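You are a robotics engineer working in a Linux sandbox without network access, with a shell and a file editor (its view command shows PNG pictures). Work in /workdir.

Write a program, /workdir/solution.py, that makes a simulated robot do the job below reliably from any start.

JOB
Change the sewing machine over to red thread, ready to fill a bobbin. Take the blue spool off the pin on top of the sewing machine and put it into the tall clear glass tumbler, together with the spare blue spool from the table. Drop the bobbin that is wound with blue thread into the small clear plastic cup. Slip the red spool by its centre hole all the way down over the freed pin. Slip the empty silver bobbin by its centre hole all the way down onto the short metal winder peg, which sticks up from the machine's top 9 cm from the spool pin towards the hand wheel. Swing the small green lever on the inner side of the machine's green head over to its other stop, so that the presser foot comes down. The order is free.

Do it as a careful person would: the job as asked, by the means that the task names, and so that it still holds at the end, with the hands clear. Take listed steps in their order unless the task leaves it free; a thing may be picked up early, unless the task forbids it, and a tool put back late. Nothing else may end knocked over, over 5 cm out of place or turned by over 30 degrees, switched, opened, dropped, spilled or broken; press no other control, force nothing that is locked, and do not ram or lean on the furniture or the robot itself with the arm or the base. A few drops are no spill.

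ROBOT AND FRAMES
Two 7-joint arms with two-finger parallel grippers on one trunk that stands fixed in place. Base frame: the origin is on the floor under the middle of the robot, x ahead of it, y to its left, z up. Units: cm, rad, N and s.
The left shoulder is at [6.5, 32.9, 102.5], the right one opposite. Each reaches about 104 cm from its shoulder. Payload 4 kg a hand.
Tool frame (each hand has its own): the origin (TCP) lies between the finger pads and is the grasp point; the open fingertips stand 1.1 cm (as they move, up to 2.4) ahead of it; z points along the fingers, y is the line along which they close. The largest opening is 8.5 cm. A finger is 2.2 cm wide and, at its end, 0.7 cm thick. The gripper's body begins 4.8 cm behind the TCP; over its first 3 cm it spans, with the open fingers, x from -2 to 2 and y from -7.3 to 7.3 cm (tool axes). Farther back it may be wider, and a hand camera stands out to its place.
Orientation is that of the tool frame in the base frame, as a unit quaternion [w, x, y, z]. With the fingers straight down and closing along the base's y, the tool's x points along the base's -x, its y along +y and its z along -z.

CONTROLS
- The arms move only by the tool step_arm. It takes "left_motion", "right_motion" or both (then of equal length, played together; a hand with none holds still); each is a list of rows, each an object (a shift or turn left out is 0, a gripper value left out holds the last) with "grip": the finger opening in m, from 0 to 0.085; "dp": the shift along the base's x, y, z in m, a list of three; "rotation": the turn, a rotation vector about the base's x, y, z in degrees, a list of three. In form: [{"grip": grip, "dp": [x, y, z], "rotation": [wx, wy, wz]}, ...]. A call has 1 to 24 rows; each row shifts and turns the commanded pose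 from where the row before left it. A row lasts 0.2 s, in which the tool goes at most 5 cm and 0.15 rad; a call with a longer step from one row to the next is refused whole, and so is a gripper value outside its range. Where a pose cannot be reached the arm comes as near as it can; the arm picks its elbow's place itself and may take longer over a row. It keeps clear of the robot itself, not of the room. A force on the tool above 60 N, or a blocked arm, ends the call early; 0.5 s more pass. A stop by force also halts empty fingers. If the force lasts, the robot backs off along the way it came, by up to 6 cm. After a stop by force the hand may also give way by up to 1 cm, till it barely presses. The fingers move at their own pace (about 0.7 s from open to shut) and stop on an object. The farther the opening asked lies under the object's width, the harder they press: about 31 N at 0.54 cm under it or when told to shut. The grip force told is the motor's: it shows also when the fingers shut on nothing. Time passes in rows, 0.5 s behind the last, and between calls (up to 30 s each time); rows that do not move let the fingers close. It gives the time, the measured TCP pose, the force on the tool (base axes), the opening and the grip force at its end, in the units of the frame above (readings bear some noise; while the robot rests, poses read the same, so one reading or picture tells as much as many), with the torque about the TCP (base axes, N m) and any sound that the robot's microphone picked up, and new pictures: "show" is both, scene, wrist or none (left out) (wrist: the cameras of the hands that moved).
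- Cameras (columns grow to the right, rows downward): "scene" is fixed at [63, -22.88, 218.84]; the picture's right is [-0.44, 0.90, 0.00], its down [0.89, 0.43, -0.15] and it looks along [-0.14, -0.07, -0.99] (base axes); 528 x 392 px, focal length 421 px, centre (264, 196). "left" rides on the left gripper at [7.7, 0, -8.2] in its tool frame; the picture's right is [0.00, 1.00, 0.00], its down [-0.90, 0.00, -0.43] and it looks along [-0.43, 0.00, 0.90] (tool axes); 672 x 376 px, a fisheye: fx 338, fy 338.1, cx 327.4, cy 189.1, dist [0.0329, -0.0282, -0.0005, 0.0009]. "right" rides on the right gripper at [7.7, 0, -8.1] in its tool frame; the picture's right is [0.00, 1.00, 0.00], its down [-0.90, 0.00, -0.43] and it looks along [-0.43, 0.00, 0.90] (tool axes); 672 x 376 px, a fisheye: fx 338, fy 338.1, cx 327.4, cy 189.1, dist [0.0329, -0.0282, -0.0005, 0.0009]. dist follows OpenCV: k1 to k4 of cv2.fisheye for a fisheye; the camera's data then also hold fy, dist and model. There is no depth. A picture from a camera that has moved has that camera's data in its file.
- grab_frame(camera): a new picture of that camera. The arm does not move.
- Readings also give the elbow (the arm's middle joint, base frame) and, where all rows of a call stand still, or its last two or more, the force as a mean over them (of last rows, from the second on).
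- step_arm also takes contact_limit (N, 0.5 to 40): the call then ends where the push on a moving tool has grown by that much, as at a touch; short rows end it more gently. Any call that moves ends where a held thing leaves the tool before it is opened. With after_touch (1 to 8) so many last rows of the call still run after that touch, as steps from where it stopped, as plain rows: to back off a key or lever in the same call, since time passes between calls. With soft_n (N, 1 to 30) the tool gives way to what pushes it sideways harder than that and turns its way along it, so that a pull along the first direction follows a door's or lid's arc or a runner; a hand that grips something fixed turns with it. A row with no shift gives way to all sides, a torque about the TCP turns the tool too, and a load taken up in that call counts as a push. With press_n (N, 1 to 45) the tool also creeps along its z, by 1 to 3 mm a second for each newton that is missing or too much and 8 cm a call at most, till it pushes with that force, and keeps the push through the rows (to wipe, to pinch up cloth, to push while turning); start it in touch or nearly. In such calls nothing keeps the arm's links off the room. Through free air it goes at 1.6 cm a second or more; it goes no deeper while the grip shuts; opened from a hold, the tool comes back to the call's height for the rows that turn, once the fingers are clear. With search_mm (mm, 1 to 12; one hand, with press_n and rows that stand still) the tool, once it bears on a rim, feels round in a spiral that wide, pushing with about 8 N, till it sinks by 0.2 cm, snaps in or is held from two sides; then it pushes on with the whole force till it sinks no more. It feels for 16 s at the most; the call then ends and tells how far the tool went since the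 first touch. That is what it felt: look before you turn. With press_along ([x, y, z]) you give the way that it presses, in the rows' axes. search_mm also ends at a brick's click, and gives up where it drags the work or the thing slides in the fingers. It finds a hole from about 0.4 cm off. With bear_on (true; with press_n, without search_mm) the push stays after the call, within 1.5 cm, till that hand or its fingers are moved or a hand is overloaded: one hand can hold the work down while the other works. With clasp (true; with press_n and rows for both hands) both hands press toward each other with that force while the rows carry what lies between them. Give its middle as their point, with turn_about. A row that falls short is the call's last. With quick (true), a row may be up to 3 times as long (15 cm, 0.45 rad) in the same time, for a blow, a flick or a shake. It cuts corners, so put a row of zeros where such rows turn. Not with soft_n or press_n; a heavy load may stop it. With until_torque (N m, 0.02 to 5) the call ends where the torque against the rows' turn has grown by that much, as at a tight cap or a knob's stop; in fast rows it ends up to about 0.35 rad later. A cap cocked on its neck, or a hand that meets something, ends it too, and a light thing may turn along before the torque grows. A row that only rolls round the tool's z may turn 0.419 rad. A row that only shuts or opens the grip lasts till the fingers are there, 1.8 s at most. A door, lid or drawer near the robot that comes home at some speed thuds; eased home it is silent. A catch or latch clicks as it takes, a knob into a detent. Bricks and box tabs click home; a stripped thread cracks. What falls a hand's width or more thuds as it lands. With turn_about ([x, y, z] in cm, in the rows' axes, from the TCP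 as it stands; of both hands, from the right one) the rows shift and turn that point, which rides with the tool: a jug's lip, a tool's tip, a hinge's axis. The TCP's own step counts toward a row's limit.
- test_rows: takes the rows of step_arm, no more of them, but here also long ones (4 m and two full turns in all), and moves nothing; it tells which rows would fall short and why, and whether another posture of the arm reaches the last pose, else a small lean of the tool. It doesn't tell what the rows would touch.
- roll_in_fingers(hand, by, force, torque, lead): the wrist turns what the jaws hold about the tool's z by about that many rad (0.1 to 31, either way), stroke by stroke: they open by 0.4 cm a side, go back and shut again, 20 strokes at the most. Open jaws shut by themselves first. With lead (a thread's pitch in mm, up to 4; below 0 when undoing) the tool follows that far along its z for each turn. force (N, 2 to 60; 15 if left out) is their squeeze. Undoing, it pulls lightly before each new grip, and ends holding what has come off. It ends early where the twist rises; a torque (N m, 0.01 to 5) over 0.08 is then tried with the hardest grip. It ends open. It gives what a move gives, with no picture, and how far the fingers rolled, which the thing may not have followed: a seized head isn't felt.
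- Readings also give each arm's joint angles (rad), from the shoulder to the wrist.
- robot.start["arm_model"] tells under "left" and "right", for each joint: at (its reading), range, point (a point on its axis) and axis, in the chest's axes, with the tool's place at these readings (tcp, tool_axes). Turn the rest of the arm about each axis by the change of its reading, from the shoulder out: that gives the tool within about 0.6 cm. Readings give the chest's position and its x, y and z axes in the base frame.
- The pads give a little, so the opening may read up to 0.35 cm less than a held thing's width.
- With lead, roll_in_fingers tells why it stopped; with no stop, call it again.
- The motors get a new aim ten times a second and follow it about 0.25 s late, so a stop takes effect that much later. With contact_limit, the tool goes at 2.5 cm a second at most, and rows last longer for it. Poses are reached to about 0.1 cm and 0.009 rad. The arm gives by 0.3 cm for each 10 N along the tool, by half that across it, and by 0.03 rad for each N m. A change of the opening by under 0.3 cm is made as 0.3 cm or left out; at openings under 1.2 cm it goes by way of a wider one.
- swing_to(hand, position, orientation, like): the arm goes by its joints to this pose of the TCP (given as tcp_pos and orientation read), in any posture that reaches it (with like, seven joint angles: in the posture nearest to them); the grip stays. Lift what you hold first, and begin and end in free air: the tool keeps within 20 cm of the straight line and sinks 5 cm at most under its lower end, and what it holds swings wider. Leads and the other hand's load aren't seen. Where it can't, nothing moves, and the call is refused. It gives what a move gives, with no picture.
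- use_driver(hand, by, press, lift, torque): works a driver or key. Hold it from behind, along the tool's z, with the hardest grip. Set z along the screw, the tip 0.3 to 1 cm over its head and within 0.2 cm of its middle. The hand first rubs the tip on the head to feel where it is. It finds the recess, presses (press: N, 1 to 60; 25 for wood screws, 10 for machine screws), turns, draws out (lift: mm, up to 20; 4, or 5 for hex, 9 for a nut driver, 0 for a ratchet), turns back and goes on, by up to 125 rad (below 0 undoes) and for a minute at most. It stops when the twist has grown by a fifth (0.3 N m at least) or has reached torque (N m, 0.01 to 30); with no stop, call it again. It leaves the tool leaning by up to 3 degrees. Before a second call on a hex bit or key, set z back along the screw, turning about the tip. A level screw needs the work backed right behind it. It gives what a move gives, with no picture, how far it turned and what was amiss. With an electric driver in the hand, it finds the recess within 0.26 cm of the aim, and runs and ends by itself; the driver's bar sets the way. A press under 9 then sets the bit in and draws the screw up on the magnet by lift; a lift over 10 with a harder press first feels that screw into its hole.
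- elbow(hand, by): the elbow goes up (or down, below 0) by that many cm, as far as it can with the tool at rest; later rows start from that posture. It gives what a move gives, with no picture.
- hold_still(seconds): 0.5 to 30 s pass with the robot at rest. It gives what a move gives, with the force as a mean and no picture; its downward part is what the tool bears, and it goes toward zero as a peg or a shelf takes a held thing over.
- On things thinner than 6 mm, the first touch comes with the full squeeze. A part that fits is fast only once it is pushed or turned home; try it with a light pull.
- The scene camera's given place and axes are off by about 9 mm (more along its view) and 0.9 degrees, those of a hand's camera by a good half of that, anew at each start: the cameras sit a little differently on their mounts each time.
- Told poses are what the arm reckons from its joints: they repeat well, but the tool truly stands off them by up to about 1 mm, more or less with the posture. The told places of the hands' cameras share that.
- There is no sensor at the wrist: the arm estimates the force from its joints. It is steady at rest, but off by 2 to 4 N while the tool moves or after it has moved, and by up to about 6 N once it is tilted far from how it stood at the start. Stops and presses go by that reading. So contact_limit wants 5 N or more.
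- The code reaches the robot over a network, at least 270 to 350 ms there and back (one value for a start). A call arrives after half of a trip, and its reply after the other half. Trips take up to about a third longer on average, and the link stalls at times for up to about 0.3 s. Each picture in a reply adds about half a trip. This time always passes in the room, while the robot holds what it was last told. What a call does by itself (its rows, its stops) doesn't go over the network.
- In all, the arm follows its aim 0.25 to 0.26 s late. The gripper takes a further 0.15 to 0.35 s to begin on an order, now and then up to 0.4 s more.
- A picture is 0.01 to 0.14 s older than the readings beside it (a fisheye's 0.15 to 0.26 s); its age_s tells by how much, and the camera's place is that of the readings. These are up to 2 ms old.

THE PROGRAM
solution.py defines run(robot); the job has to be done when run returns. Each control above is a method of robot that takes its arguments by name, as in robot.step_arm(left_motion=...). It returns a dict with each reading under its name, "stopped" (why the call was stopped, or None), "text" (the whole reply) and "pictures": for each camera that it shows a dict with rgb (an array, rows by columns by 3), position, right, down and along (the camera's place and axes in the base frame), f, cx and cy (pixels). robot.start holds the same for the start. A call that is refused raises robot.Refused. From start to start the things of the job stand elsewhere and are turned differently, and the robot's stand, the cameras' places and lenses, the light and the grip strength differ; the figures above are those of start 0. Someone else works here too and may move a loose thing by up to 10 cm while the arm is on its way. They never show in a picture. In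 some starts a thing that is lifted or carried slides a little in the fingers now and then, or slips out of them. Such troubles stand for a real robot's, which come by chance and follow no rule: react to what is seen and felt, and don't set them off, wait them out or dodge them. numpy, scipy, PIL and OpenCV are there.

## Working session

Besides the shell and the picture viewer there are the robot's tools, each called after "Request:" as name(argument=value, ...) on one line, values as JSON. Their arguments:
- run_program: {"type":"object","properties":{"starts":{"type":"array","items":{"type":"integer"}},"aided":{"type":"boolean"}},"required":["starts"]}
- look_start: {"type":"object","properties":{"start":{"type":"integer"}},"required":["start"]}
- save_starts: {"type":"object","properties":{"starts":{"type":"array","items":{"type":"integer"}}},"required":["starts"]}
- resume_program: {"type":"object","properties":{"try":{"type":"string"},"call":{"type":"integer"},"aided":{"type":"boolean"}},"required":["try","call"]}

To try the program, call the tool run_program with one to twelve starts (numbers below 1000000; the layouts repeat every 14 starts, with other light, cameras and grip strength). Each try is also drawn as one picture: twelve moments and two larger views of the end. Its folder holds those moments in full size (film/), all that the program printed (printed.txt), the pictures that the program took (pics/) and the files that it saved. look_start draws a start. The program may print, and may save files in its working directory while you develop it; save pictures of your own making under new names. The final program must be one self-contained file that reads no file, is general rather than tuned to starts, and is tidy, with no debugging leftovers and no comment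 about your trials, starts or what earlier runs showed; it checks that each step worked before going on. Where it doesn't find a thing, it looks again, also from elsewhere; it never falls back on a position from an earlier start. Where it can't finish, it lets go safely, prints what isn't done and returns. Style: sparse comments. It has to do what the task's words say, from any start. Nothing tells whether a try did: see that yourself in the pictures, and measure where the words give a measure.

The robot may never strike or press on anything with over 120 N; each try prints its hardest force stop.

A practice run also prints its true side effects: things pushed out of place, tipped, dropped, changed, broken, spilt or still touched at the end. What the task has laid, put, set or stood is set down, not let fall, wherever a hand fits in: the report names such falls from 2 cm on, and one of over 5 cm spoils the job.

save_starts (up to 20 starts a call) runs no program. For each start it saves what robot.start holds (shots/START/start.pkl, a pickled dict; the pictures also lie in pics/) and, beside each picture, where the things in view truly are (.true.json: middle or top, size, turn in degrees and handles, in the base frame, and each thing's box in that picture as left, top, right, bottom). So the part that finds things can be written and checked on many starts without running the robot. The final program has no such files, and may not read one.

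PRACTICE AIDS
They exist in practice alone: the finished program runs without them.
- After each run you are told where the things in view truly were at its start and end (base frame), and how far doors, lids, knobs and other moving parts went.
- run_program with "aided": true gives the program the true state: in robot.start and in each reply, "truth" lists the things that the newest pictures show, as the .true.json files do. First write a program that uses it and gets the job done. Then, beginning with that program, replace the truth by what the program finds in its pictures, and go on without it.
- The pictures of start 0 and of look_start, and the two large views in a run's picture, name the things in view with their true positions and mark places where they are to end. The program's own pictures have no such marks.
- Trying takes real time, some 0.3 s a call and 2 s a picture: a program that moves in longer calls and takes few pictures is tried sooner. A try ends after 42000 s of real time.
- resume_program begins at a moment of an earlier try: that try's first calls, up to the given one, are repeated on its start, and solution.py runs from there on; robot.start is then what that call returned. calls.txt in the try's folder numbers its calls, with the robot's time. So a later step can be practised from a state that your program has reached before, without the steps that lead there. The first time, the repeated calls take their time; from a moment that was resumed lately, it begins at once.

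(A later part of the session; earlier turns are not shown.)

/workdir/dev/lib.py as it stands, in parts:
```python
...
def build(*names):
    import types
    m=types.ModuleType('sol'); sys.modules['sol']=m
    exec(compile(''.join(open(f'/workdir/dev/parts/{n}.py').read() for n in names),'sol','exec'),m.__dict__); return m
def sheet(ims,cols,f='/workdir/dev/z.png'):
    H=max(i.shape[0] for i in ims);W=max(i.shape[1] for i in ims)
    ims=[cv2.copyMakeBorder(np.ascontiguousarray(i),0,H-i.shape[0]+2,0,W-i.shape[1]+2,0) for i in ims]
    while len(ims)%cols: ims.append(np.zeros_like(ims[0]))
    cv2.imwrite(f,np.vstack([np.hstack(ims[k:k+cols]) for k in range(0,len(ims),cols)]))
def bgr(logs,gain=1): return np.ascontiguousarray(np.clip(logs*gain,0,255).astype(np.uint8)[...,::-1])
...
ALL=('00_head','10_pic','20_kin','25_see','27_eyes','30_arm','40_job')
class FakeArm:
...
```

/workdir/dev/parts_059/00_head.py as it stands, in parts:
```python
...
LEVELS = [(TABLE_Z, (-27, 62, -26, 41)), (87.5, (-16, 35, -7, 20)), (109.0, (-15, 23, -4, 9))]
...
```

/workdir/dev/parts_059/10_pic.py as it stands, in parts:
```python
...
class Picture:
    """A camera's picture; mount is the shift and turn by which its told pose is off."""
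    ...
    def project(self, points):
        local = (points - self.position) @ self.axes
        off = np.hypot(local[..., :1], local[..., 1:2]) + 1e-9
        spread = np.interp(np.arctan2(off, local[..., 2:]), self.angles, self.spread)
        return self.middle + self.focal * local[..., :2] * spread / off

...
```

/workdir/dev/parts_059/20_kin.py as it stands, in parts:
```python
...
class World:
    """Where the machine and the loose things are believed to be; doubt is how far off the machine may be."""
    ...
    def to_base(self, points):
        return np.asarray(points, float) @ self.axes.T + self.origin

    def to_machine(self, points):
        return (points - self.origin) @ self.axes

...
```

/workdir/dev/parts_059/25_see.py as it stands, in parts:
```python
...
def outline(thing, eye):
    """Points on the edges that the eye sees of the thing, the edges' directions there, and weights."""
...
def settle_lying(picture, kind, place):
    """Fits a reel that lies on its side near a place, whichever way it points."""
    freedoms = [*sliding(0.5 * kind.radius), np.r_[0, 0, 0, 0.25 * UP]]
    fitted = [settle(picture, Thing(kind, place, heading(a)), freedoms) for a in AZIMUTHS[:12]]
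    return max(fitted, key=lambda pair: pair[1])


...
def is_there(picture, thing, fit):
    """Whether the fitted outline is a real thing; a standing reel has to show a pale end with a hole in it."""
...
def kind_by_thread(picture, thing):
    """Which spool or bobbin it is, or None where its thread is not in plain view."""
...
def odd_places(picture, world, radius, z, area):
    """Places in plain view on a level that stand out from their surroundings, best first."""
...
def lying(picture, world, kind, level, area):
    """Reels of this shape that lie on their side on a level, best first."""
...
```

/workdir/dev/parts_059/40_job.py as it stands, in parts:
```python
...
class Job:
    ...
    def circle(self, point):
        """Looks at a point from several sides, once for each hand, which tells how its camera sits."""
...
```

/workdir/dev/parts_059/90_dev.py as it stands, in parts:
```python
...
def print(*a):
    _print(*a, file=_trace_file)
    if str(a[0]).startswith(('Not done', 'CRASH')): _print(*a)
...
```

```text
truly, parts that move: presser foot lever turns from 0 (shut) to 50 (open) degrees: 50 at the start, -0 to 50 on the way, -0 at the end; sewing machine hand wheel turns from 0 (shut) to 360 (open) degrees: -0 at the start, -0 to -0 on the way, 0 at the end; sewing machine speed dial turns from 0 (shut) to 110 (open) degrees: 55 at the start, 55 to 55 on the way, 55 at the end; bobbin winder spindle turns from 0 (shut) to 360 (open) degrees: 0 at the start, -0.1 to 1.1 on the way, 1.1 at the end; sewing machine power switch turns from 0 (shut) to 50 (open) degrees: -0 at the start, -0 to -0 on the way, -0 at the end; bobbin winder slider slides from 0 (shut) to 20 (open) mm: 0 at the start, 0 to 0 on the way, 0 at the end; sewing machine run button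 slides from 0 (shut) to 3 (open) mm: -0 at the start, -0 to -0 on the way, -0 at the end; bobbin cover slides from 0 (shut) to 36 (open) mm: 0 at the start, 0 to 0 on the way, 0 at the end

start 2013: the program ran to its end; ended at 453 s after 263 calls; force stops 0; side effects: none; picture: runs/060_start2013/film.png
truly, at the start (base frame, cm): thread spool middle [73.5, -14.1, 111.5], turned 135.0 degrees; tumbler middle [71.7, 33.9, 84.6], turned -149.0 degrees; thread spool middle [73.6, 21.6, 82.5], turned -148.0 degrees; bobbin middle [81.5, 25.7, 80.6], turned -144.0 degrees; dosing cup middle [85.8, 33.9, 82.6], turned -71.0 degrees; thread spool middle [48.3, 8.8, 82.5], turned -40.0 degrees; spool pin top [73.5, -14.1, 109.1], turned -135.0 degrees; bobbin middle [58.8, 10.7, 80.6], turned 119.0 degrees; bobbin winder top [66.1, -18.7, 109.4], turned -135.0 degrees; presser foot lever middle [76.9, 0.4, 97.7], turned to 50.0 degrees (shut 0.0, open 50.0); sewing machine hand wheel middle [59.8, -25.1, 102.5], turned to -0.0 degrees (shut 0.0, open 360.0); bobbin winder spindle middle [66.1, -18.7, 109.7], turned to 0.0 degrees (shut 0.0, open 360.0); sewing machine speed dial middle [59.6, -13.7, 99.0], turned to 55.0 degrees (shut 0.0, open 110.0); bobbin winder slider middle [66.4, -14.4, 109.8], slid to 0.0 (shut 0.0, open 2.0); sewing machine power switch middle [57.6, -15.8, 90.5], turned to -0.0 degrees (shut 0.0, open 50.0); thimble middle [35.4, -7.1, 81.0], turned 135.0 degrees
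truly, at the end (base frame, cm): thread spool middle [72.3, 32.6, 83.7], turned 118.0 degrees; tumbler middle [71.7, 33.9, 84.6], turned -150.0 degrees; thread spool middle [70.8, 35.2, 83.7], turned -143.0 degrees; bobbin middle [85.8, 32.7, 81.0], turned -122.0 degrees; dosing cup middle [85.8, 33.9, 82.6], turned -71.0 degrees; thread spool middle [73.5, -14.1, 111.5], turned 19.0 degrees; spool pin top [73.5, -14.1, 109.1], turned -135.0 degrees; bobbin middle [66.1, -18.7, 110.0], turned 105.0 degrees; bobbin winder top [66.1, -18.7, 109.4], turned -140.0 degrees; presser foot lever middle [77.0, 0.4, 96.0], turned to -0.0 degrees (shut 0.0, open 50.0); sewing machine hand wheel middle [59.8, -25.1, 102.5], turned to -0.0 degrees (shut 0.0, open 360.0); bobbin winder spindle middle [66.1, -18.7, 109.7], turned to -5.0 degrees (shut 0.0, open 360.0); sewing machine speed dial middle [59.6, -13.7, 99.0], turned to 55.0 degrees (shut 0.0, open 110.0); bobbin winder slider middle [66.4, -14.4, 109.8], slid to 0.0 (shut 0.0, open 2.0); sewing machine power switch middle [57.6, -15.8, 90.5], turned to -0.0 degrees (shut 0.0, open 50.0); thimble middle [35.4, -7.1, 81.0], turned 135.0 degrees
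truly, parts that move: presser foot lever turns from 0 (shut) to 50 (open) degrees: 50 at the start, -0 to 50 on the way, -0 at the end; sewing machine hand wheel turns from 0 (shut) to 360 (open) degrees: -0 at the start, -0 to -0 on the way, -0 at the end; bobbin winder spindle turns from 0 (shut) to 360 (open) degrees: 0 at the start, -5.2 to 0 on the way, -5 at the end; sewing machine speed dial turns from 0 (shut) to 110 (open) degrees: 55 at the start, 55 to 55 on the way, 55 at the end; bobbin winder slider slides from 0 (shut) to 20 (open) mm: 0 at the start, 0 to 0 on the way, 0 at the end; sewing machine power switch turns from 0 (shut) to 50 (open) degrees: -0 at the start, -0 to -0 on the way, -0 at the end; sewing machine run button slides from 0 (shut) to 3 (open) mm: -0 at the start, -0 to -0 on the way, -0 at the end; bobbin cover slides from 0 (shut) to 36 (open) mm: 0 at the start, 0 to 0 on the way, 0 at the end

start 2014: the program ran to its end; ended at 398 s after 244 calls; force stops 0; side effects: none; picture: runs/060_start2014/film.png
truly, at the start (base frame, cm): thread spool middle [47.0, -57.0, 111.5], turned 90.0 degrees; tumbler middle [60.5, -25.3, 84.6], turned 138.0 degrees; thread spool middle [74.6, -29.0, 82.5], turned -88.0 degrees; bobbin middle [78.9, -32.8, 80.6], turned 112.0 degrees; dosing cup middle [86.8, -39.4, 82.6], turned 63.0 degrees; thread spool middle [40.7, -26.5, 82.5], turned -130.0 degrees; spool pin top [47.0, -57.0, 109.1], turned 180.0 degrees; bobbin middle [49.0, -33.7, 80.6], turned 115.0 degrees; bobbin winder top [38.5, -55.0, 109.4], turned 180.0 degrees; presser foot lever middle [59.7, -49.1, 97.7], turned to 50.0 degrees (shut 0.0, open 50.0); sewing machine hand wheel middle [29.6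, -55.0, 102.5], turned to -0.0 degrees (shut 0.0, open 360.0); sewing machine plug middle [25.0, -83.7, 100.0], turned -180.0 degrees; bobbin winder spindle middle [38.5, -55.0, 109.7], turned to 0.0 degrees (shut 0.0, open 360.0); bobbin winder slider middle [41.8, -52.1, 109.8], slid to 0.0 (shut 0.0, open 2.0); sewing machine speed dial middle [37.5, -46.9, 99.0], turned to 55.0 degrees (shut 0.0, open 110.0); sewing machine cord middle [28.2, -76.4, 84.1]
truly, at the end (base frame, cm): thread spool middle [60.9, -26.8, 83.7], turned 72.0 degrees; tumbler middle [60.5, -25.3, 84.6], turned 139.0 degrees; thread spool middle [60.2, -23.8, 83.7], turned -110.0 degrees; bobbin middle [86.7, -39.6, 81.0], turned 138.0 degrees; dosing cup middle [86.8, -39.4, 82.6], turned 63.0 degrees; thread spool middle [47.0, -57.1, 111.5], turned -126.0 degrees; spool pin top [47.0, -57.0, 109.1], turned -180.0 degrees; bobbin middle [38.5, -55.0, 110.0], turned 61.0 degrees; bobbin winder top [38.5, -55.0, 109.4], turned 176.0 degrees; presser foot lever middle [59.7, -49.2, 96.0], turned to -0.0 degrees (shut 0.0, open 50.0); sewing machine hand wheel middle [29.6, -55.0, 102.5], turned to 0.0 degrees (shut 0.0, open 360.0); sewing machine plug middle [25.0, -83.7, 100.0], turned -180.0 degrees; bobbin winder slider middle [41.8, -52.1, 109.8], slid to 0.0 (shut 0.0, open 2.0); sewing machine speed dial middle [37.5, -46.9, 99.0], turned to 55.0 degrees (shut 0.0, open 110.0); sewing machine cord middle [28.2, -76.4, 84.1]; sewing machine power switch middle [34.5, -46.9, 90.5], turned to -0.0 degrees (shut 0.0, open 50.0)
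truly, parts that move: presser foot lever turns from 0 (shut) to 50 (open) degrees: 50 at the start, -0 to 50 on the way, -0 at the end; sewing machine hand wheel turns from 0 (shut) to 360 (open) degrees: -0 at the start, -0 to -0 on the way, 0 at the end; bobbin winder spindle turns from 0 (shut) to 360 (open) degrees: 0 at the start, -4.3 to 0 on the way, -4.3 at the end; bobbin winder slider slides from 0 (shut) to 20 (open) mm: 0 at the start, 0 to 0 on the way, 0 at the end; sewing machine speed dial turns from 0 (shut) to 110 (open) degrees: 55 at the start, 55 to 55 on the way, 55 at the end; sewing machine power switch turns from 0 (shut) to 50 (open) degrees: -0 at the start, -0 to -0 on the way, -0 at the end; sewing machine run button slides from 0 (shut) to 3 (open) mm: -0 at the start, -0 to -0 on the way, -0 at the end; bobbin cover slides from 0 (shut) to 36 (open) mm: 0 at the start, 0 to 0 on the way, 0 at the end

start 2015: the program ran to its end; ended at 446 s after 259 calls; force stops 0; side effects: none; picture: runs/060_start2015/film.png
truly, at the start (base frame, cm): thread spool middle [87.7, -21.2, 111.5], turned 135.0 degrees; tumbler middle [75.9, 14.1, 84.6], turned 149.0 degrees; thread spool middle [85.5, 18.6, 82.5], turned 148.0 degrees; bobbin middle [97.6, 19.4, 80.6], turned -147.0 degrees; dosing cup middle [89.9, 27.0, 82.6], turned -93.0 degrees; thread spool middle [61.8, -2.7, 82.5], turned 63.0 degrees; spool pin top [87.7, -21.2, 109.1], turned -135.0 degrees; bobbin middle [72.8, -1.0, 80.6], turned -108.0 degrees; bobbin winder top [80.3, -25.8, 109.4], turned -135.0 degrees; presser foot lever middle [91.1, -6.6, 97.7], turned to 50.0 degrees (shut 0.0, open 50.0); sewing machine hand wheel middle [73.9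, -32.1, 102.5], turned to -0.0 degrees (shut 0.0, open 360.0); thimble middle [49.5, -14.1, 81.0], turned 135.0 degrees; sewing machine speed dial middle [73.8, -20.8, 99.0], turned to 55.0 degrees (shut 0.0, open 110.0); sewing machine power switch middle [71.7, -22.9, 90.5], turned to -0.0 degrees (shut 0.0, open 50.0); bobbin winder spindle middle [80.3, -25.8, 109.7], turned to 0.0 degrees (shut 0.0, open 360.0); bobbin winder slider middle [80.5, -21.4, 109.8], slid to 0.0 (shut 0.0, open 2.0)
truly, at the end (base frame, cm): thread spool middle [77.1, 15.3, 83.7], turned 138.0 degrees; tumbler middle [75.8, 14.2, 84.6], turned 150.0 degrees; thread spool middle [74.3, 13.9, 83.7], turned 157.0 degrees; bobbin middle [90.5, 27.3, 81.3], turned -51.0 degrees; dosing cup middle [89.9, 27.0, 82.6], turned -93.0 degrees; thread spool middle [87.6, -21.2, 111.5], turned 63.0 degrees; spool pin top [87.7, -21.2, 109.1], turned -135.0 degrees; bobbin middle [80.2, -25.8, 110.0], turned -103.0 degrees; bobbin winder top [80.3, -25.8, 109.4], turned -143.0 degrees; presser foot lever middle [91.2, -6.7, 96.0], turned to -0.0 degrees (shut 0.0, open 50.0); sewing machine hand wheel middle [73.9, -32.1, 102.5], turned to -0.0 degrees (shut 0.0, open 360.0); thimble middle [49.5, -14.1, 81.0], turned 135.0 degrees; sewing machine speed dial middle [73.8, -20.8, 99.0], turned to 55.0 degrees (shut 0.0, open 110.0); sewing machine power switch middle [71.7, -22.9, 90.5], turned to -0.0 degrees (shut 0.0, open 50.0); bobbin winder spindle middle [80.3, -25.8, 109.7], turned to -7.9 degrees (shut 0.0, open 360.0); bobbin winder slider middle [80.5, -21.4, 109.8], slid to 0.0 (shut 0.0, open 2.0)
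truly, parts that move: presser foot lever turns from 0 (shut) to 50 (open) degrees: 50 at the start, -0 to 50 on the way, -0 at the end; sewing machine hand wheel turns from 0 (shut) to 360 (open) degrees: -0 at the start, -0 to -0 on the way, -0 at the end; sewing machine speed dial turns from 0 (shut) to 110 (open) degrees: 55 at the start, 55 to 55 on the way, 55 at the end; sewing machine power switch turns from 0 (shut) to 50 (open) degrees: -0 at the start, -0 to -0 on the way, -0 at the end; bobbin winder spindle turns from 0 (shut) to 360 (open) degrees: 0 at the start, -8 to 0 on the way, -7.9 at the end; bobbin winder slider slides from 0 (shut) to 20 (open) mm: 0 at the start, 0 to 0 on the way, 0 at the end; sewing machine run button slides from 0 (shut) to 3 (open) mm: -0 at the start, -0 to -0 on the way, -0 at the end; bobbin cover slides from 0 (shut) to 36 (open) mm: 0 at the start, 0 to 0 on the way, 0 at the end

start 2016: the program ran to its end; ended at 394 s after 248 calls; force stops 0; side effects: none; picture: runs/060_start2016/film.png
truly, at the start (base frame, cm): thread spool middle [52.0, -52.0, 111.5], turned 90.0 degrees; tumbler middle [88.9, -18.0, 84.6], turned 84.0 degrees; thread spool middle [78.2, -22.9, 82.5], turned -9.0 degrees; bobbin middle [85.1, -26.9, 80.6], turned -78.0 degrees; dosing cup middle [93.6, -37.4, 82.6], turned -104.0 degrees; thread spool middle [46.3, -19.3, 82.5], turned 103.0 degrees; spool pin top [52.0, -52.0, 109.1], turned 180.0 degrees; bobbin middle [57.9, -20.8, 80.6], turned 95.0 degrees; bobbin winder top [43.5, -50.0, 109.4], turned 180.0 degrees; presser foot lever middle [64.7, -44.1, 97.7], turned to 50.0 degrees (shut 0.0, open 50.0); sewing machine plug middle [30.0, -78.7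, 100.0], turned -180.0 degrees; sewing machine hand wheel middle [34.6, -50.0, 102.5], turned to -0.0 degrees (shut 0.0, open 360.0); bobbin winder spindle middle [43.5, -50.0, 109.7], turned to 0.0 degrees (shut 0.0, open 360.0); sewing machine cord middle [33.2, -71.4, 84.1]; bobbin winder slider middle [46.8, -47.1, 109.8], slid to 0.0 (shut 0.0, open 2.0); sewing machine speed dial middle [42.5, -41.9, 99.0], turned to 55.0 degrees (shut 0.0, open 110.0)
truly, at the end (base frame, cm): thread spool middle [90.5, -18.4, 83.7], turned 161.0 degrees; tumbler middle [88.9, -18.0, 84.6], turned 84.0 degrees; thread spool middle [87.5, -18.0, 83.7], turned 27.0 degrees; bobbin middle [93.2, -38.6, 81.4], turned 75.0 degrees; dosing cup middle [93.6, -37.4, 82.6], turned -104.0 degrees; thread spool middle [52.1, -52.0, 111.5], turned 91.0 degrees; spool pin top [52.0, -52.0, 109.1], turned -180.0 degrees; bobbin middle [43.5, -50.0, 110.0], turned 106.0 degrees; bobbin winder top [43.5, -50.0, 109.4], turned 180.0 degrees; presser foot lever middle [64.7, -44.2, 96.0], turned to -0.0 degrees (shut 0.0, open 50.0); sewing machine plug middle [30.0, -78.7, 100.0], turned -180.0 degrees; sewing machine hand wheel middle [34.6, -50.0, 102.5], turned to 0.0 degrees (shut 0.0, open 360.0); sewing machine cord middle [33.2, -71.4, 84.1]; bobbin winder slider middle [46.8, -47.1, 109.8], slid to 0.0 (shut 0.0, open 2.0); sewing machine speed dial middle [42.5, -41.9, 99.0], turned to 55.0 degrees (shut 0.0, open 110.0); sewing machine power switch middle [39.5, -41.9, 90.5], turned to -0.0 degrees (shut 0.0, open 50.0)
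truly, parts that move: presser foot lever turns from 0 (shut) to 50 (open) degrees: 50 at the start, -0 to 50 on the way, -0 at the end; sewing machine hand wheel turns from 0 (shut) to 360 (open) degrees: -0 at the start, -0 to -0 on the way, 0 at the end; bobbin winder spindle turns from 0 (shut) to 360 (open) degrees: 0 at the start, -0.6 to 0.1 on the way, -0.5 at the end; bobbin winder slider slides from 0 (shut) to 20 (open) mm: 0 at the start, 0 to 0 on the way, 0 at the end; sewing machine speed dial turns from 0 (shut) to 110 (open) degrees: 55 at the start, 55 to 55 on the way, 55 at the end; sewing machine power switch turns from 0 (shut) to 50 (open) degrees: -0 at the start, -0 to -0 on the way, -0 at the end; needle drawer slides from 0 (shut) to 336 (open) mm: 0 at the start, 0 to 0 on the way, 0 at the end; sewing machine run button slides from 0 (shut) to 3 (open) mm: -0 at the start, -0 to -0 on the way, -0 at the end

start 2017: the program ran to its end; ended at 404 s after 234 calls; force stops 0; side effects: none; picture: runs/060_start2017/film.png
truly, at the start (base frame, cm): thread spool middle [80.6, -42.4, 111.5], turned 135.0 degrees; tumbler middle [64.6, -8.3, 84.6], turned 132.0 degrees; thread spool middle [78.8, -4.8, 82.5], turned 161.0 degrees; bobbin middle [88.4, -3.5, 80.6], turned 135.0 degrees; dosing cup middle [84.5, 3.5, 82.6], turned 65.0 degrees; thread spool middle [54.7, -18.6, 82.5], turned -88.0 degrees; spool pin top [80.6, -42.4, 109.1], turned -135.0 degrees; bobbin middle [61.6, -15.8, 80.6], turned -40.0 degrees; bobbin winder top [73.2, -47.0, 109.4], turned -135.0 degrees; presser foot lever middle [84.0, -27.8, 97.7], turned to 50.0 degrees (shut 0.0, open 50.0); thimble middle [42.4, -35.4, 81.0],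 turned 135.0 degrees; sewing machine speed dial middle [66.7, -42.0, 99.0], turned to 55.0 degrees (shut 0.0, open 110.0); sewing machine power switch middle [64.6, -44.1, 90.5], turned to -0.0 degrees (shut 0.0, open 50.0); sewing machine hand wheel middle [66.9, -53.3, 102.5], turned to -0.0 degrees (shut 0.0, open 360.0); bobbin winder slider middle [73.5, -42.6, 109.8], slid to 0.0 (shut 0.0, open 2.0); bobbin winder spindle middle [73.2, -47.0, 109.7], turned to 0.0 degrees (shut 0.0, open 360.0)
truly, at the end (base frame, cm): thread spool middle [65.1, -6.8, 83.7], turned -156.0 degrees; tumbler middle [64.6, -8.3, 84.6], turned 132.0 degrees; thread spool middle [63.9, -9.8, 83.7], turned -166.0 degrees; bobbin middle [84.3, 3.0, 81.0], turned 137.0 degrees; dosing cup middle [84.5, 3.5, 82.6], turned 65.0 degrees; thread spool middle [80.6, -42.4, 111.5], turned -155.0 degrees; spool pin top [80.6, -42.4, 109.1], turned -135.0 degrees; bobbin middle [73.2, -47.0, 110.0], turned -66.0 degrees; bobbin winder top [73.2, -47.0, 109.4], turned -139.0 degrees; presser foot lever middle [84.1, -27.9, 96.0], turned to -0.0 degrees (shut 0.0, open 50.0); thimble middle [42.4, -35.4, 81.0], turned 135.0 degrees; sewing machine speed dial middle [66.7, -42.0, 99.0], turned to 55.0 degrees (shut 0.0, open 110.0); sewing machine power switch middle [64.6, -44.1, 90.5], turned to -0.0 degrees (shut 0.0, open 50.0); sewing machine hand wheel middle [66.9, -53.3, 102.5], turned to 0.0 degrees (shut 0.0, open 360.0); bobbin winder slider middle [73.5, -42.6, 109.8], slid to 0.0 (shut 0.0, open 2.0)
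truly, parts that move: presser foot lever turns from 0 (shut) to 50 (open) degrees: 50 at the start, -0 to 50 on the way, -0 at the end; sewing machine speed dial turns from 0 (shut) to 110 (open) degrees: 55 at the start, 55 to 55 on the way, 55 at the end; sewing machine power switch turns from 0 (shut) to 50 (open) degrees: -0 at the start, -0 to -0 on the way, -0 at the end; sewing machine hand wheel turns from 0 (shut) to 360 (open) degrees: -0 at the start, -0 to -0 on the way, 0 at the end; bobbin winder slider slides from 0 (shut) to 20 (open) mm: 0 at the start, 0 to 0 on the way, 0 at the end; bobbin winder spindle turns from 0 (shut) to 360 (open) degrees: 0 at the start, -5.9 to 1.1 on the way, -4.3 at the end; sewing machine run button slides from 0 (shut) to 3 (open) mm: -0 at the start, -0 to -0 on the way, -0 at the end; bobbin cover slides from 0 (shut) to 36 (open) mm: 0 at the start, 0 to 0 on the way, 0 at the end
```

```bash
cd /workdir/runs; ls 060_start2009/pics | tail -12; ls 060_start2009/film; ls 060_start2006/pics | wc -l; grep -n "grab_frame" 060_start2009/calls.txt | tail -4; grep -v "hold_still" 060_start2006/calls.txt | sed -n 95,190p | cut -c1-140
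```

```text
245_left.json
245_left.png
249_left.json
249_left.png
253_left.json
253_left.png
256_left.json
256_left.png
262_left.json
262_left.png
274_left.json
274_left.png
00_0s.png
01_20s.png
02_38s.png
03_70s.png
04_95s.png
05_123s.png
06_146s.png
07_184s.png
08_229s.png
09_285s.png
10_336s.png
11_402s.png
236
216:216 357.2 s grab_frame
219:219 361.8 s grab_frame
225:225 370.5 s grab_frame
236:236 391.1 s grab_frame
123 218.6 s grab_frame
124 222.3 s step_arm
125 223.4 s step_arm
127 225.2 s grab_frame
128 227.5 s step_arm
130 229.3 s grab_frame
131 232.7 s step_arm
132 234.3 s step_arm
134 236.1 s grab_frame
135 239.0 s step_arm
136 242.2 s step_arm
138 244.0 s grab_frame
139 246.2 s step_arm
140 247.3 s step_arm
141 249.2 s step_arm
142 252.9 s swing_to
144 254.8 s grab_frame
145 260.8 s step_arm
147 262.5 s grab_frame
148 268.4 s swing_to
150 270.1 s grab_frame
151 275.6 s step_arm
153 277.4 s grab_frame
154 284.4 s step_arm
156 286.2 s grab_frame
157 292.4 s step_arm
159 294.2 s grab_frame
160 299.7 s step_arm
162 301.5 s grab_frame
163 308.1 s step_arm
165 309.9 s grab_frame
166 318.4 s step_arm
168 320.1 s grab_frame
169 325.4 s step_arm
171 327.2 s grab_frame
172 332.9 s step_arm
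174 334.8 s grab_frame
175 340.4 s step_arm
177 342.2 s grab_frame
178 348.5 s step_arm
180 350.4 s grab_frame
181 357.0 s swing_to
182 360.9 s swing_to
183 362.7 s swing_to
185 364.5 s grab_frame
186 370.2 s step_arm
188 371.9 s grab_frame
189 379.1 s swing_to
191 380.9 s grab_frame
192 387.7 s step_arm
194 389.5 s grab_frame
195 398.6 s step_arm
197 400.4 s grab_frame
198 408.3 s step_arm
200 410.1 s grab_frame
201 419.1 s swing_to
203 420.9 s grab_frame
204 427.1 s step_arm
206 428.8 s grab_frame
207 435.4 s step_arm
209 437.1 s grab_frame
210 445.5 s swing_to
211 449.0 s swing_to
213 450.8 s grab_frame
214 456.3 s swing_to
216 458.1 s grab_frame
217 464.4 s step_arm
219 466.2 s grab_frame
220 473.2 s step_arm
222 474.9 s grab_frame
223 485.2 s step_arm
224 486.6 s step_arm
226 488.3 s grab_frame
227 493.0 s step_arm
228 494.1 s step_arm
229 496.9 s swing_to
230 500.4 s swing_to
231 504.0 s swing_to
232 505.8 s swing_to
233 508.1 s step_arm
235 509.8 s grab_frame
236 515.6 s step_arm
238 517.5 s grab_frame
239 523.3 s step_arm
240 524.9 s step_arm
242 526.7 s grab_frame
243 530.0 s step_arm
244 532.3 s swing_to
245 535.6 s swing_to
246 537.4 s swing_to
248 539.2 s grab_frame
249 544.3 s step_arm
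251 546.1 s grab_frame
252 550.9 s step_arm
253 552.5 s step_arm
254 553.7 s step_arm
```

View /workdir/runs/060_start2006/film.png

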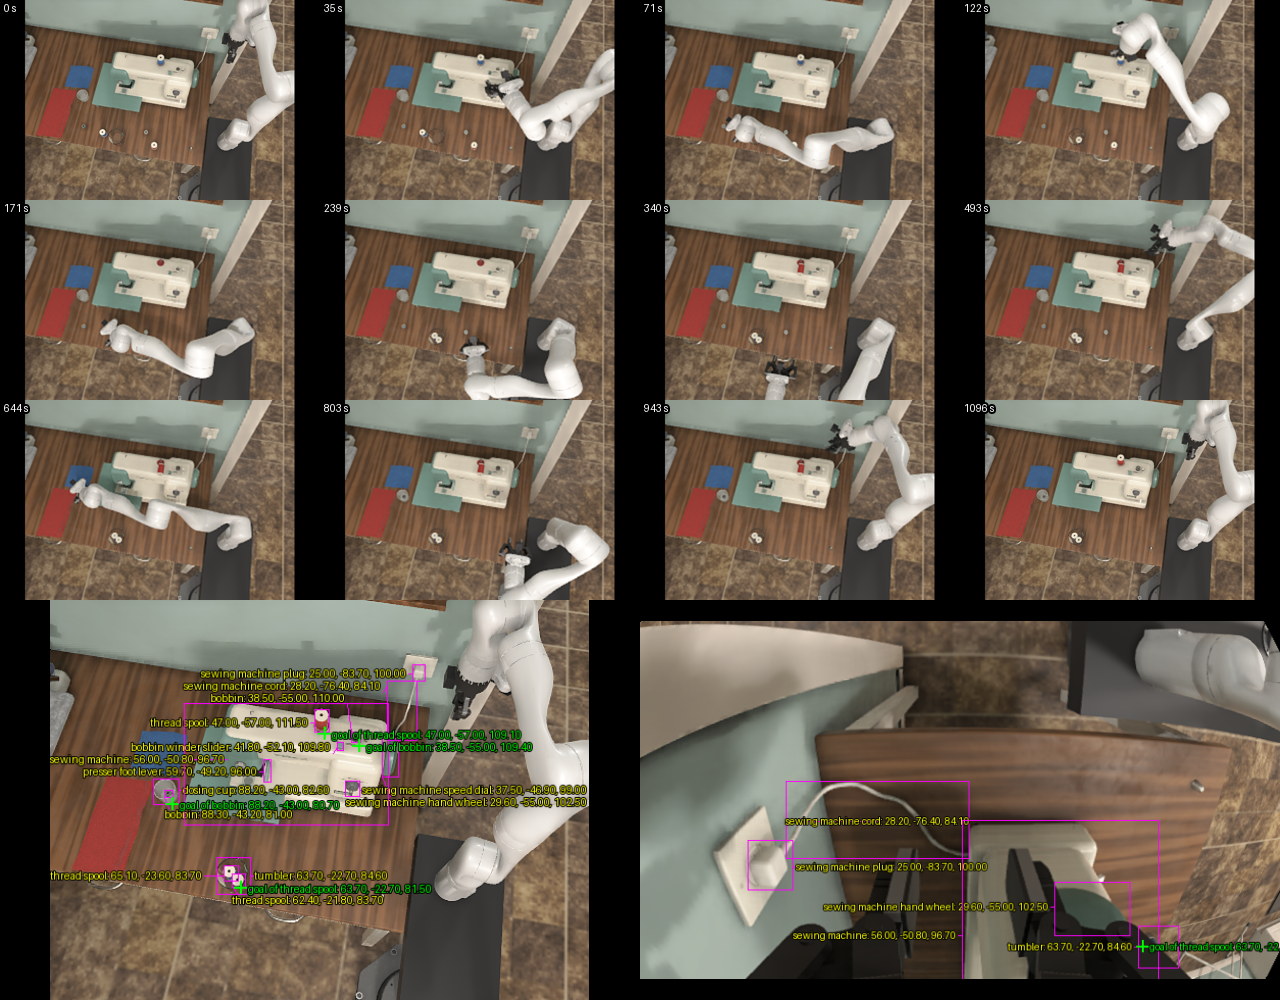

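```bash
cd /workdir/runs; cat ../dev/lib.py; cat 060_start2006/pics/$(ls 060_start2006/pics | grep json | sed -n 30p); python3 - <<'E'
import cv2,glob,numpy as np
fs=sorted(glob.glob('060_start2009/pics/*_left.png'))[-3:]
cv2.imwrite('../dev/z2.png',np.hstack([cv2.imread(f) for f in fs[1:]]))
fs=sorted(glob.glob('060_start2006/pics/*_right.png'))
print([ (i,f.split('/')[-1][:3]) for i,f in enumerate(fs)])
ims=[]
for f in fs[22:58]:
    im=cv2.resize(cv2.imread(f),(300,168),interpolation=cv2.INTER_AREA); cv2.putText(im,f.split('/')[-1][:3],(3,16),0,0.6,(0,255,255),2); ims.append(im)
cv2.imwrite('../dev/z.png',np.vstack([np.hstack(ims[i:i+6]) for i in range(0,36,6)]))
E
```

```text
import numpy as np, pickle, glob, sys, cv2, time
np.set_printoptions(precision=2, suppress=True, linewidth=170)
def build(*names):
    import types
    m=types.ModuleType('sol'); sys.modules['sol']=m
    exec(compile(''.join(open(f'/workdir/dev/parts/{n}.py').read() for n in names),'sol','exec'),m.__dict__); return m
def sheet(ims,cols,f='/workdir/dev/z.png'):
    H=max(i.shape[0] for i in ims);W=max(i.shape[1] for i in ims)
    ims=[cv2.copyMakeBorder(np.ascontiguousarray(i),0,H-i.shape[0]+2,0,W-i.shape[1]+2,0) for i in ims]
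    while len(ims)%cols: ims.append(np.zeros_like(ims[0]))
    cv2.imwrite(f,np.vstack([np.hstack(ims[k:k+cols]) for k in range(0,len(ims),cols)]))
def bgr(logs,gain=1): return np.ascontiguousarray(np.clip(logs*gain,0,255).astype(np.uint8)[...,::-1])
def text(im,s,y=14): cv2.putText(im,s,(3,y),0,0.42,(0,255,255),1); return im

def runlog(f):
    d=pickle.load(open(f,'rb'))
    if isinstance(d,list): d=dict(log=d,origin=np.array([27,-87,0.]),yaw=0.)
    for e in d['log']:
        if 'png' in e['pic']: e['pic']['rgb']=cv2.imdecode(e['pic']['png'],1)
    return d

ALL=('00_head','10_pic','20_kin','25_see','27_eyes','30_arm','40_job')
class FakeArm:
    def __init__(s,side): s.side=side; s.index=int(side=='right'); s.load=None
    def set(s,e,S=None):
        s.pose=e['pose']; s.opening=e['opening']; s.pic=e['pic']
        if S and e.get('load'): s.load=thing(S,e['load'])
        else: s.load=None
        return s
    def frame(s,c): return s.pic
def thing(S,st):
    k=[v for v in vars(S).values() if isinstance(v,S.Kind) and v.name==st[0]][0]
    return S.Thing(k,st[1],st[2])
def picture(S,e):
    a=FakeArm(e['side']).set(e,S); W=S.World(); W.origin,W.yaw=e['origin'],e['yaw']; W.things=[thing(S,t) for t in e['things'] if t[0] not in('winder peg','spool pin')]
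    a.world=W
    return S.Picture(e['pic'],e['mounts'][a.index],a),W,a
{"position": [55.27, -12.75, 107.25], "right": [-0.8661, -0.4999, 0.0001], "down": [-0.4356, 0.7545, -0.4909], "along": [0.2453, -0.4252, -0.8713], "f": 338.0, "cx": 327.4, "cy": 189.1, "fy": 338.1, "dist": [0.0329, -0.0282, -0.0005, 0.0009], "model": "fisheye", "age_s": 0.185}[(0, '000'), (1, '005'), (2, '007'), (3, '011'), (4, '015'), (5, '019'), (6, '023'), (7, '027'), (8, '031'), (9, '039'), (10, '043'), (11, '048'), (12, '053'), (13, '057'), (14, '061'), (15, '081'), (16, '086'), (17, '090'), (18, '094'), (19, '100'), (20, '103'), (21, '107'), (22, '129'), (23, '134'), (24, '137'), (25, '142'), (26, '145'), (27, '149'), (28, '152'), (29, '157'), (30, '160'), (31, '164'), (32, '169'), (33, '176'), (34, '179'), (35, '183'), (36, '186'), (37, '190'), (38, '193'), (39, '197'), (40, '200'), (41, '204'), (42, '207'), (43, '210'), (44, '214'), (45, '217'), (46, '223'), (47, '226'), (48, '230'), (49, '233'), (50, '236'), (51, '240'), (52, '243'), (53, '246'), (54, '250'), (55, '254'), (56, '257'), (57, '261'), (58, '264'), (59, '268'), (60, '278'), (61, '281'), (62, '286'), (63, '292'), (64, '295'), (65, '315'), (66, '322'), (67, '326'), (68, '329'), (69, '334'), (70, '338'), (71, '341'), (72, '344'), (73, '351'), (74, '362'), (75, '366'), (76, '369'), (77, '372'), (78, '375'), (79, '378'), (80, '382'), (81, '385'), (82, '388'), (83, '394'), (84, '400'), (85, '403'), (86, '406'), (87, '409'), (88, '416'), (89, '419'), (90, '422'), (91, '425'), (92, '432'), (93, '437'), (94, '440'), (95, '443'), (96, '446'), (97, '451'), (98, '454'), (99, '457'), (100, '460'), (101, '467'), (102, '472'), (103, '476'), (104, '479'), (105, '483'), (106, '495'), (107, '498'), (108, '510'), (109, '513'), (110, '517'), (111,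 '521'), (112, '524'), (113, '550'), (114, '556')]
```

View /workdir/dev/z.png

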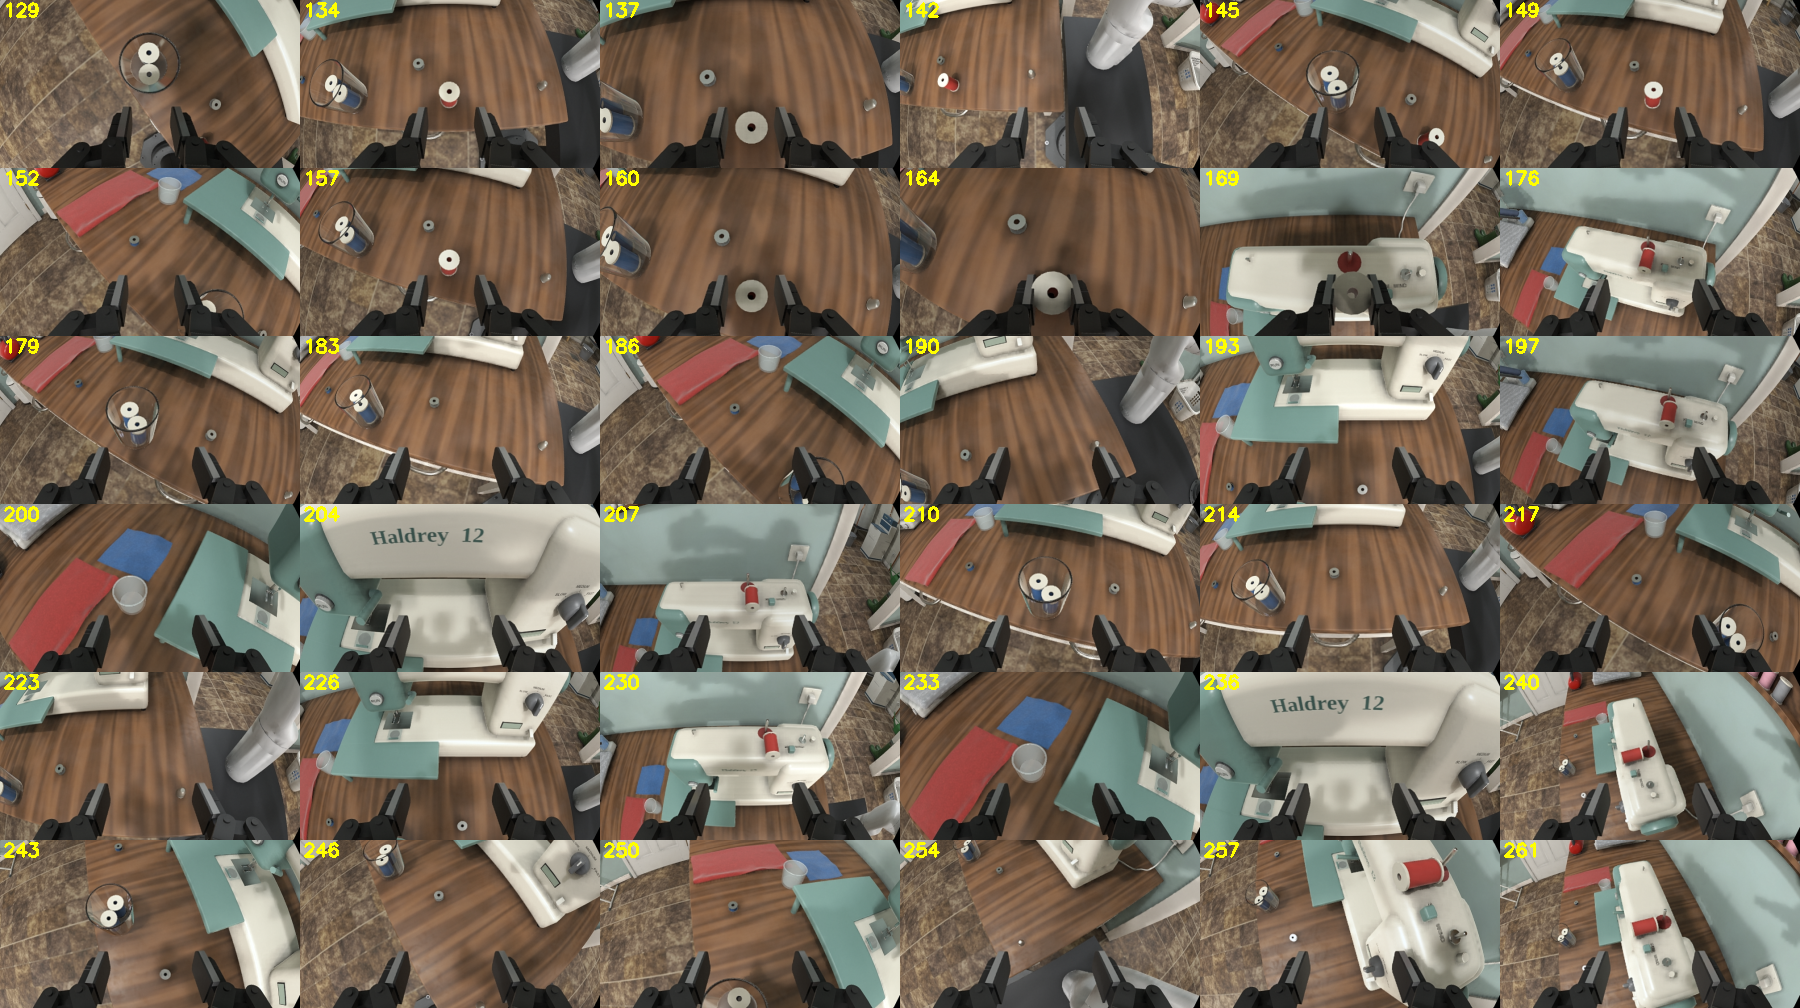

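View /workdir/dev/z2.png

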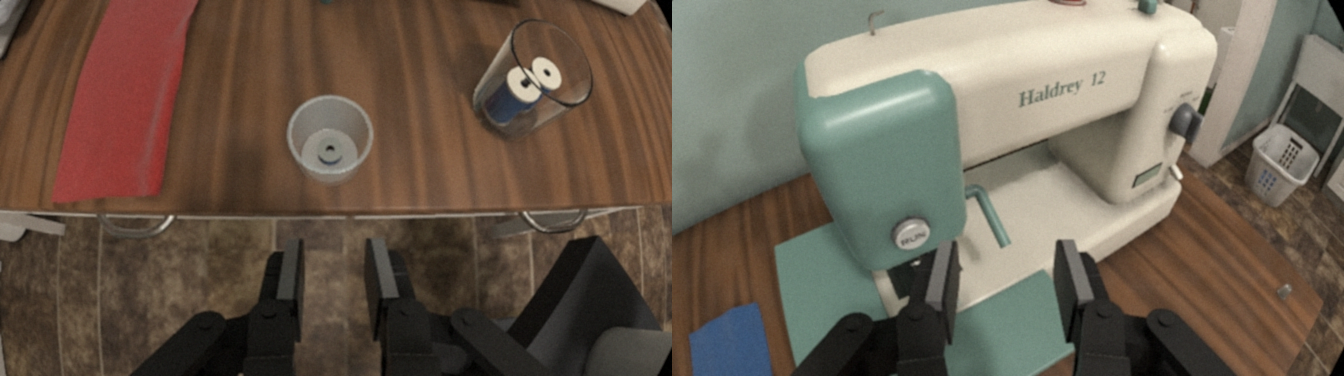

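```bash
cd /workdir/dev; cat > n1.py <<'E'
import os; os.environ['OMP_NUM_THREADS']=os.environ['OPENBLAS_NUM_THREADS']='1'
from lib import *
import json
S=build(*ALL)
def load(f,origin,yaw,opening=7):
    d=json.load(open(f[:-3]+'json')); d['rgb']=cv2.imread(f)[...,::-1].copy(); d['position']=np.array(d['position'])
    C=np.column_stack([d[k] for k in('right','down','along')]); T=np.array([[0,1,0],[-.9,0,-.43],[-.43,0,.9]]).T
    r=S.Rotation.from_matrix(C@T.T).as_matrix(); a=FakeArm('right'); a.pose=(d['position']-r@S.CAMERA_PLACE,r); a.opening=opening
    W=S.World(); W.origin=np.array(origin,float); W.yaw=yaw; a.world=W
    return S.Picture(d,np.zeros(6),a),W
if __name__=='__main__':
  ims=[]
  for n in (176,197,207,230,240,257,261):
    P,W=load(f'../runs/060_start2006/pics/{n}_right.png',[47,-57,0],0)
    level,area=S.LEVELS[2]; k=S.RED_SPOOL
    print(n,[ (W.to_machine(t.centre),t.axis) for t in S.lying(P,W,k,level,area)])
    c=P.project(W.to_base([0,3,110.4])).astype(int); Z=4
    im=cv2.resize(bgr(P.rgb),None,fx=Z,fy=Z,interpolation=cv2.INTER_CUBIC)
    for place in S.odd_places(P,W,k.radius,level+.87*k.radius,area)[:7]:
        t,fit=S.settle_lying(P,k,place)
        kk=S.kind_by_thread(P,t)
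        print('   ',W.to_machine(place),W.to_machine(t.centre),t.axis,round(fit,2),S.is_there(P,t,fit),kk and kk.name)
    best=max((S.settle_lying(P,k,W.to_base([0,y,110.35])) for y in (2,3,4,5)),key=lambda p:p[1]); t=best[0]
    print('  best',W.to_machine(t.centre),t.axis,best[1],S.kind_by_thread(P,t))
    pts,_,w=S.outline(t,P.position)
    for q in P.project(pts[w>0]): cv2.circle(im,tuple(((q+.5)*Z).astype(int).tolist()),1,(0,255,0),-1)
    im=cv2.copyMakeBorder(im,240,240,240,240,0); ims.append(im[c[1]*Z:c[1]*Z+480,c[0]*Z+40:c[0]*Z+440])
  sheet(ims,4)
E
python3 n1.py
```

```text
176 []
    [ 22.     8.8  110.35] [ 22.8    9.75 110.35] [-0.02  1.    0.  ] 0.36 False blue spool
    [ -1.2    3.2  110.35] [ -1.02   3.56 110.35] [-0.06  1.    0.  ] 0.52 False red spool
    [ -1.4   -0.4  110.35] [ -0.69  -0.92 110.35] [0.22 0.98 0.  ] 0.51 False None
    [ 16.2    8.4  110.35] [ 17.01   7.63 110.35] [0.78 0.62 0.  ] 0.34 False blue spool
    [-13.6   -4.   110.35] [-12.5   -4.79 110.35] [-0.5   0.87  0.  ] 0.37 False None
    [ -3.8   -1.4  110.35] [ -3.01  -1.22 110.35] [0.47 0.88 0.  ] 0.46 False None
    [ 13.4    8.8  110.35] [ 14.27   9.9  110.35] [0.64 0.77 0.  ] 0.34 False blue spool
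  best [ -1.07   4.49 110.35] [-0.03  1.    0.  ] 0.6607491770138344 Kind(name='red spool', radius=1.55, height=5.0, least_fit=0.5, least_fit_lying=0.58, hole=0.38, core=1.36, flange=0.2, rim=0.0, rim_shade=0)
197 []
    [ -1.     3.   110.35] [ -0.96   3.39 110.35] [-0.07  1.    0.  ] 0.47 False red spool
    [ -1.     0.4  110.35] [ -1.29   0.86 110.35] [-1.    0.05  0.  ] 0.41 False None
    [ 16.2    8.6  110.35] [ 17.3    8.05 110.35] [0.7  0.72 0.  ] 0.34 False blue spool
    [ 22.8   -1.2  110.35] [ 22.55  -0.74 110.35] [-0.86  0.51  0.  ] 0.33 False None
    [ 20.2   -0.6  110.35] [ 20.02   0.   110.35] [0.98 0.21 0.  ] 0.29 False None
    [ 20.     3.8  110.35] [ 18.74   4.25 110.35] [-0.23  0.97  0.  ] 0.25 False None
    [ 19.8    8.2  110.35] [ 19.18   7.57 110.35] [0.38 0.92 0.  ] 0.31 False blue spool
  best [ -1.08   4.43 110.35] [-0.03  1.    0.  ] 0.690181440793169 Kind(name='red spool', radius=1.55, height=5.0, least_fit=0.5, least_fit_lying=0.58, hole=0.38, core=1.36, flange=0.2, rim=0.0, rim_shade=0)
207 []
    [ -0.8    3.2  110.35] [ -0.53   3.36 110.35] [-0.21  0.98  0.  ] 0.49 False red spool
    [ 22.6    0.4  110.35] [ 23.     1.02 110.35] [-0.99  0.11  0.  ] 0.34 False None
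    [ 22.8    5.   110.35] [ 22.87   4.72 110.35] [0.95 0.33 0.  ] 0.35 False None
    [ 15.8    8.   110.35] [ 17.06   9.01 110.35] [0.83 0.56 0.  ] 0.33 False blue spool
    [-15.     4.6  110.35] [-15.81   5.2  110.35] [-0.15  0.99  0.  ] 0.38 False None
    [ 20.4    8.6  110.35] [ 19.25   8.91 110.35] [0.17 0.99 0.  ] 0.39 False blue spool
    [-13.8    7.6  110.35] [-14.39   7.76 110.35] [0.47 0.88 0.  ] 0.37 False None
  best [ -1.04   4.57 110.35] [-0.03  1.    0.  ] 0.644884579206029 Kind(name='red spool', radius=1.55, height=5.0, least_fit=0.5, least_fit_lying=0.58, hole=0.38, core=1.36, flange=0.2, rim=0.0, rim_shade=0)
230 []
    [ -0.8    3.   110.35] [ -1.08   3.36 110.35] [0.05 1.   0.  ] 0.47 False red spool
    [ -0.8    0.6  110.35] [ -1.07  -0.32 110.35] [0.57 0.82 0.  ] 0.41 False None
    [ 22.2   -1.   110.35] [ 22.69  -1.07 110.35] [-0.86  0.51  0.  ] 0.34 False None
    [ 16.4    8.6  110.35] [ 17.5    8.89 110.35] [0.8  0.61 0.  ] 0.25 False blue spool
    [-15.     4.4  110.35] [-15.26   4.95 110.35] [-0.04  1.    0.  ] 0.47 False None
    [ 20.4    4.4  110.35] [ 19.69   4.38 110.35] [0.13 0.99 0.  ] 0.28 False None
    [ 20.6    8.4  110.35] [ 20.18   7.74 110.35] [0.33 0.94 0.  ] 0.32 False None
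  best [ -1.07   4.55 110.35] [-0.03  1.    0.  ] 0.640276632259767 Kind(name='red spool', radius=1.55, height=5.0, least_fit=0.5, least_fit_lying=0.58, hole=0.38, core=1.36, flange=0.2, rim=0.0, rim_shade=0)
240 []
    [ -0.8    2.4  110.35] [ -0.74   3.58 110.35] [0.45 0.89 0.  ] 0.49 False red spool
    [ -1.    -1.6  110.35] [ -1.07  -0.34 110.35] [0.03 1.   0.  ] 0.55 False red spool
    [ -1.     6.2  110.35] [ -0.99   5.64 110.35] [0.02 1.   0.  ] 0.47 False red spool
    [ -5.2   -2.8  110.35] [ -5.01  -1.97 110.35] [0.95 0.3  0.  ] 0.32 False None
    [  6.2   -4.   110.35] [  6.53  -4.67 110.35] [-0.13  0.99  0.  ] 0.41 False None
    [ -1.2    8.8  110.35] [ -1.65   8.63 110.35] [-0.88  0.47  0.  ] 0.39 False None
    [  3.4   -3.   110.35] [  2.46  -2.66 110.35] [-0.87  0.5   0.  ] 0.36 False None
  best [ -0.96   4.04 110.35] [-0.1   0.99  0.  ] 0.6954306955109882 Kind(name='red spool', radius=1.55, height=5.0, least_fit=0.5, least_fit_lying=0.58, hole=0.38, core=1.36, flange=0.2, rim=0.0, rim_shade=0)
257 []
    [ -1.     2.8  110.35] [ -1.03   3.04 110.35] [-0.06  1.    0.  ] 0.4 False red spool
    [-10.6    3.6  110.35] [-10.81   3.14 110.35] [-0.99  0.11  0.  ] 0.39 False None
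    [ -6.8    7.   110.35] [ -7.43   6.54 110.35] [-0.62  0.78  0.  ] 0.24 False None
    [  2.4   -0.6  110.35] [  2.7   -0.69 110.35] [0.9  0.44 0.  ] 0.45 False None
    [ -5.4    1.2  110.35] [ -5.63   1.9  110.35] [0.8 0.6 0. ] 0.28 False None
    [-14.8   -3.   110.35] [-15.8   -2.87 110.35] [-0.99  0.12  0.  ] 0.41 False None
  best [ -1.02   4.05 110.35] [-0.03  1.    0.  ] 0.6215841631488637 Kind(name='red spool', radius=1.55, height=5.0, least_fit=0.5, least_fit_lying=0.58, hole=0.38, core=1.36, flange=0.2, rim=0.0, rim_shade=0)
261 []
    [ -0.8    2.4  110.35] [ -0.99   2.59 110.35] [-0.04  1.    0.  ] 0.51 False red spool
    [ -1.    -1.4  110.35] [ -0.71  -0.96 110.35] [-0.27  0.96  0.  ] 0.46 False None
    [ -1.     6.2  110.35] [ -1.01   6.51 110.35] [0.02 1.   0.  ] 0.45 False None
    [ -4.6   -2.2  110.35] [ -4.98  -1.59 110.35] [0.96 0.3  0.  ] 0.32 False None
    [ 14.2    8.8  110.35] [ 15.11   8.51 110.35] [-0.91  0.41  0.  ] 0.39 False None
    [ 18.     8.8  110.35] [ 17.41   8.37 110.35] [0.15 0.99 0.  ] 0.39 False None
    [ 11.     8.8  110.35] [ 11.91   8.9  110.35] [0.38 0.92 0.  ] 0.49 False None
  best [ -0.98   4.12 110.35] [-0.06  1.    0.  ] 0.6835110878718493 Kind(name='red spool', radius=1.55, height=5.0, least_fit=0.5, least_fit_lying=0.58, hole=0.38, core=1.36, flange=0.2, rim=0.0, rim_shade=0)
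```

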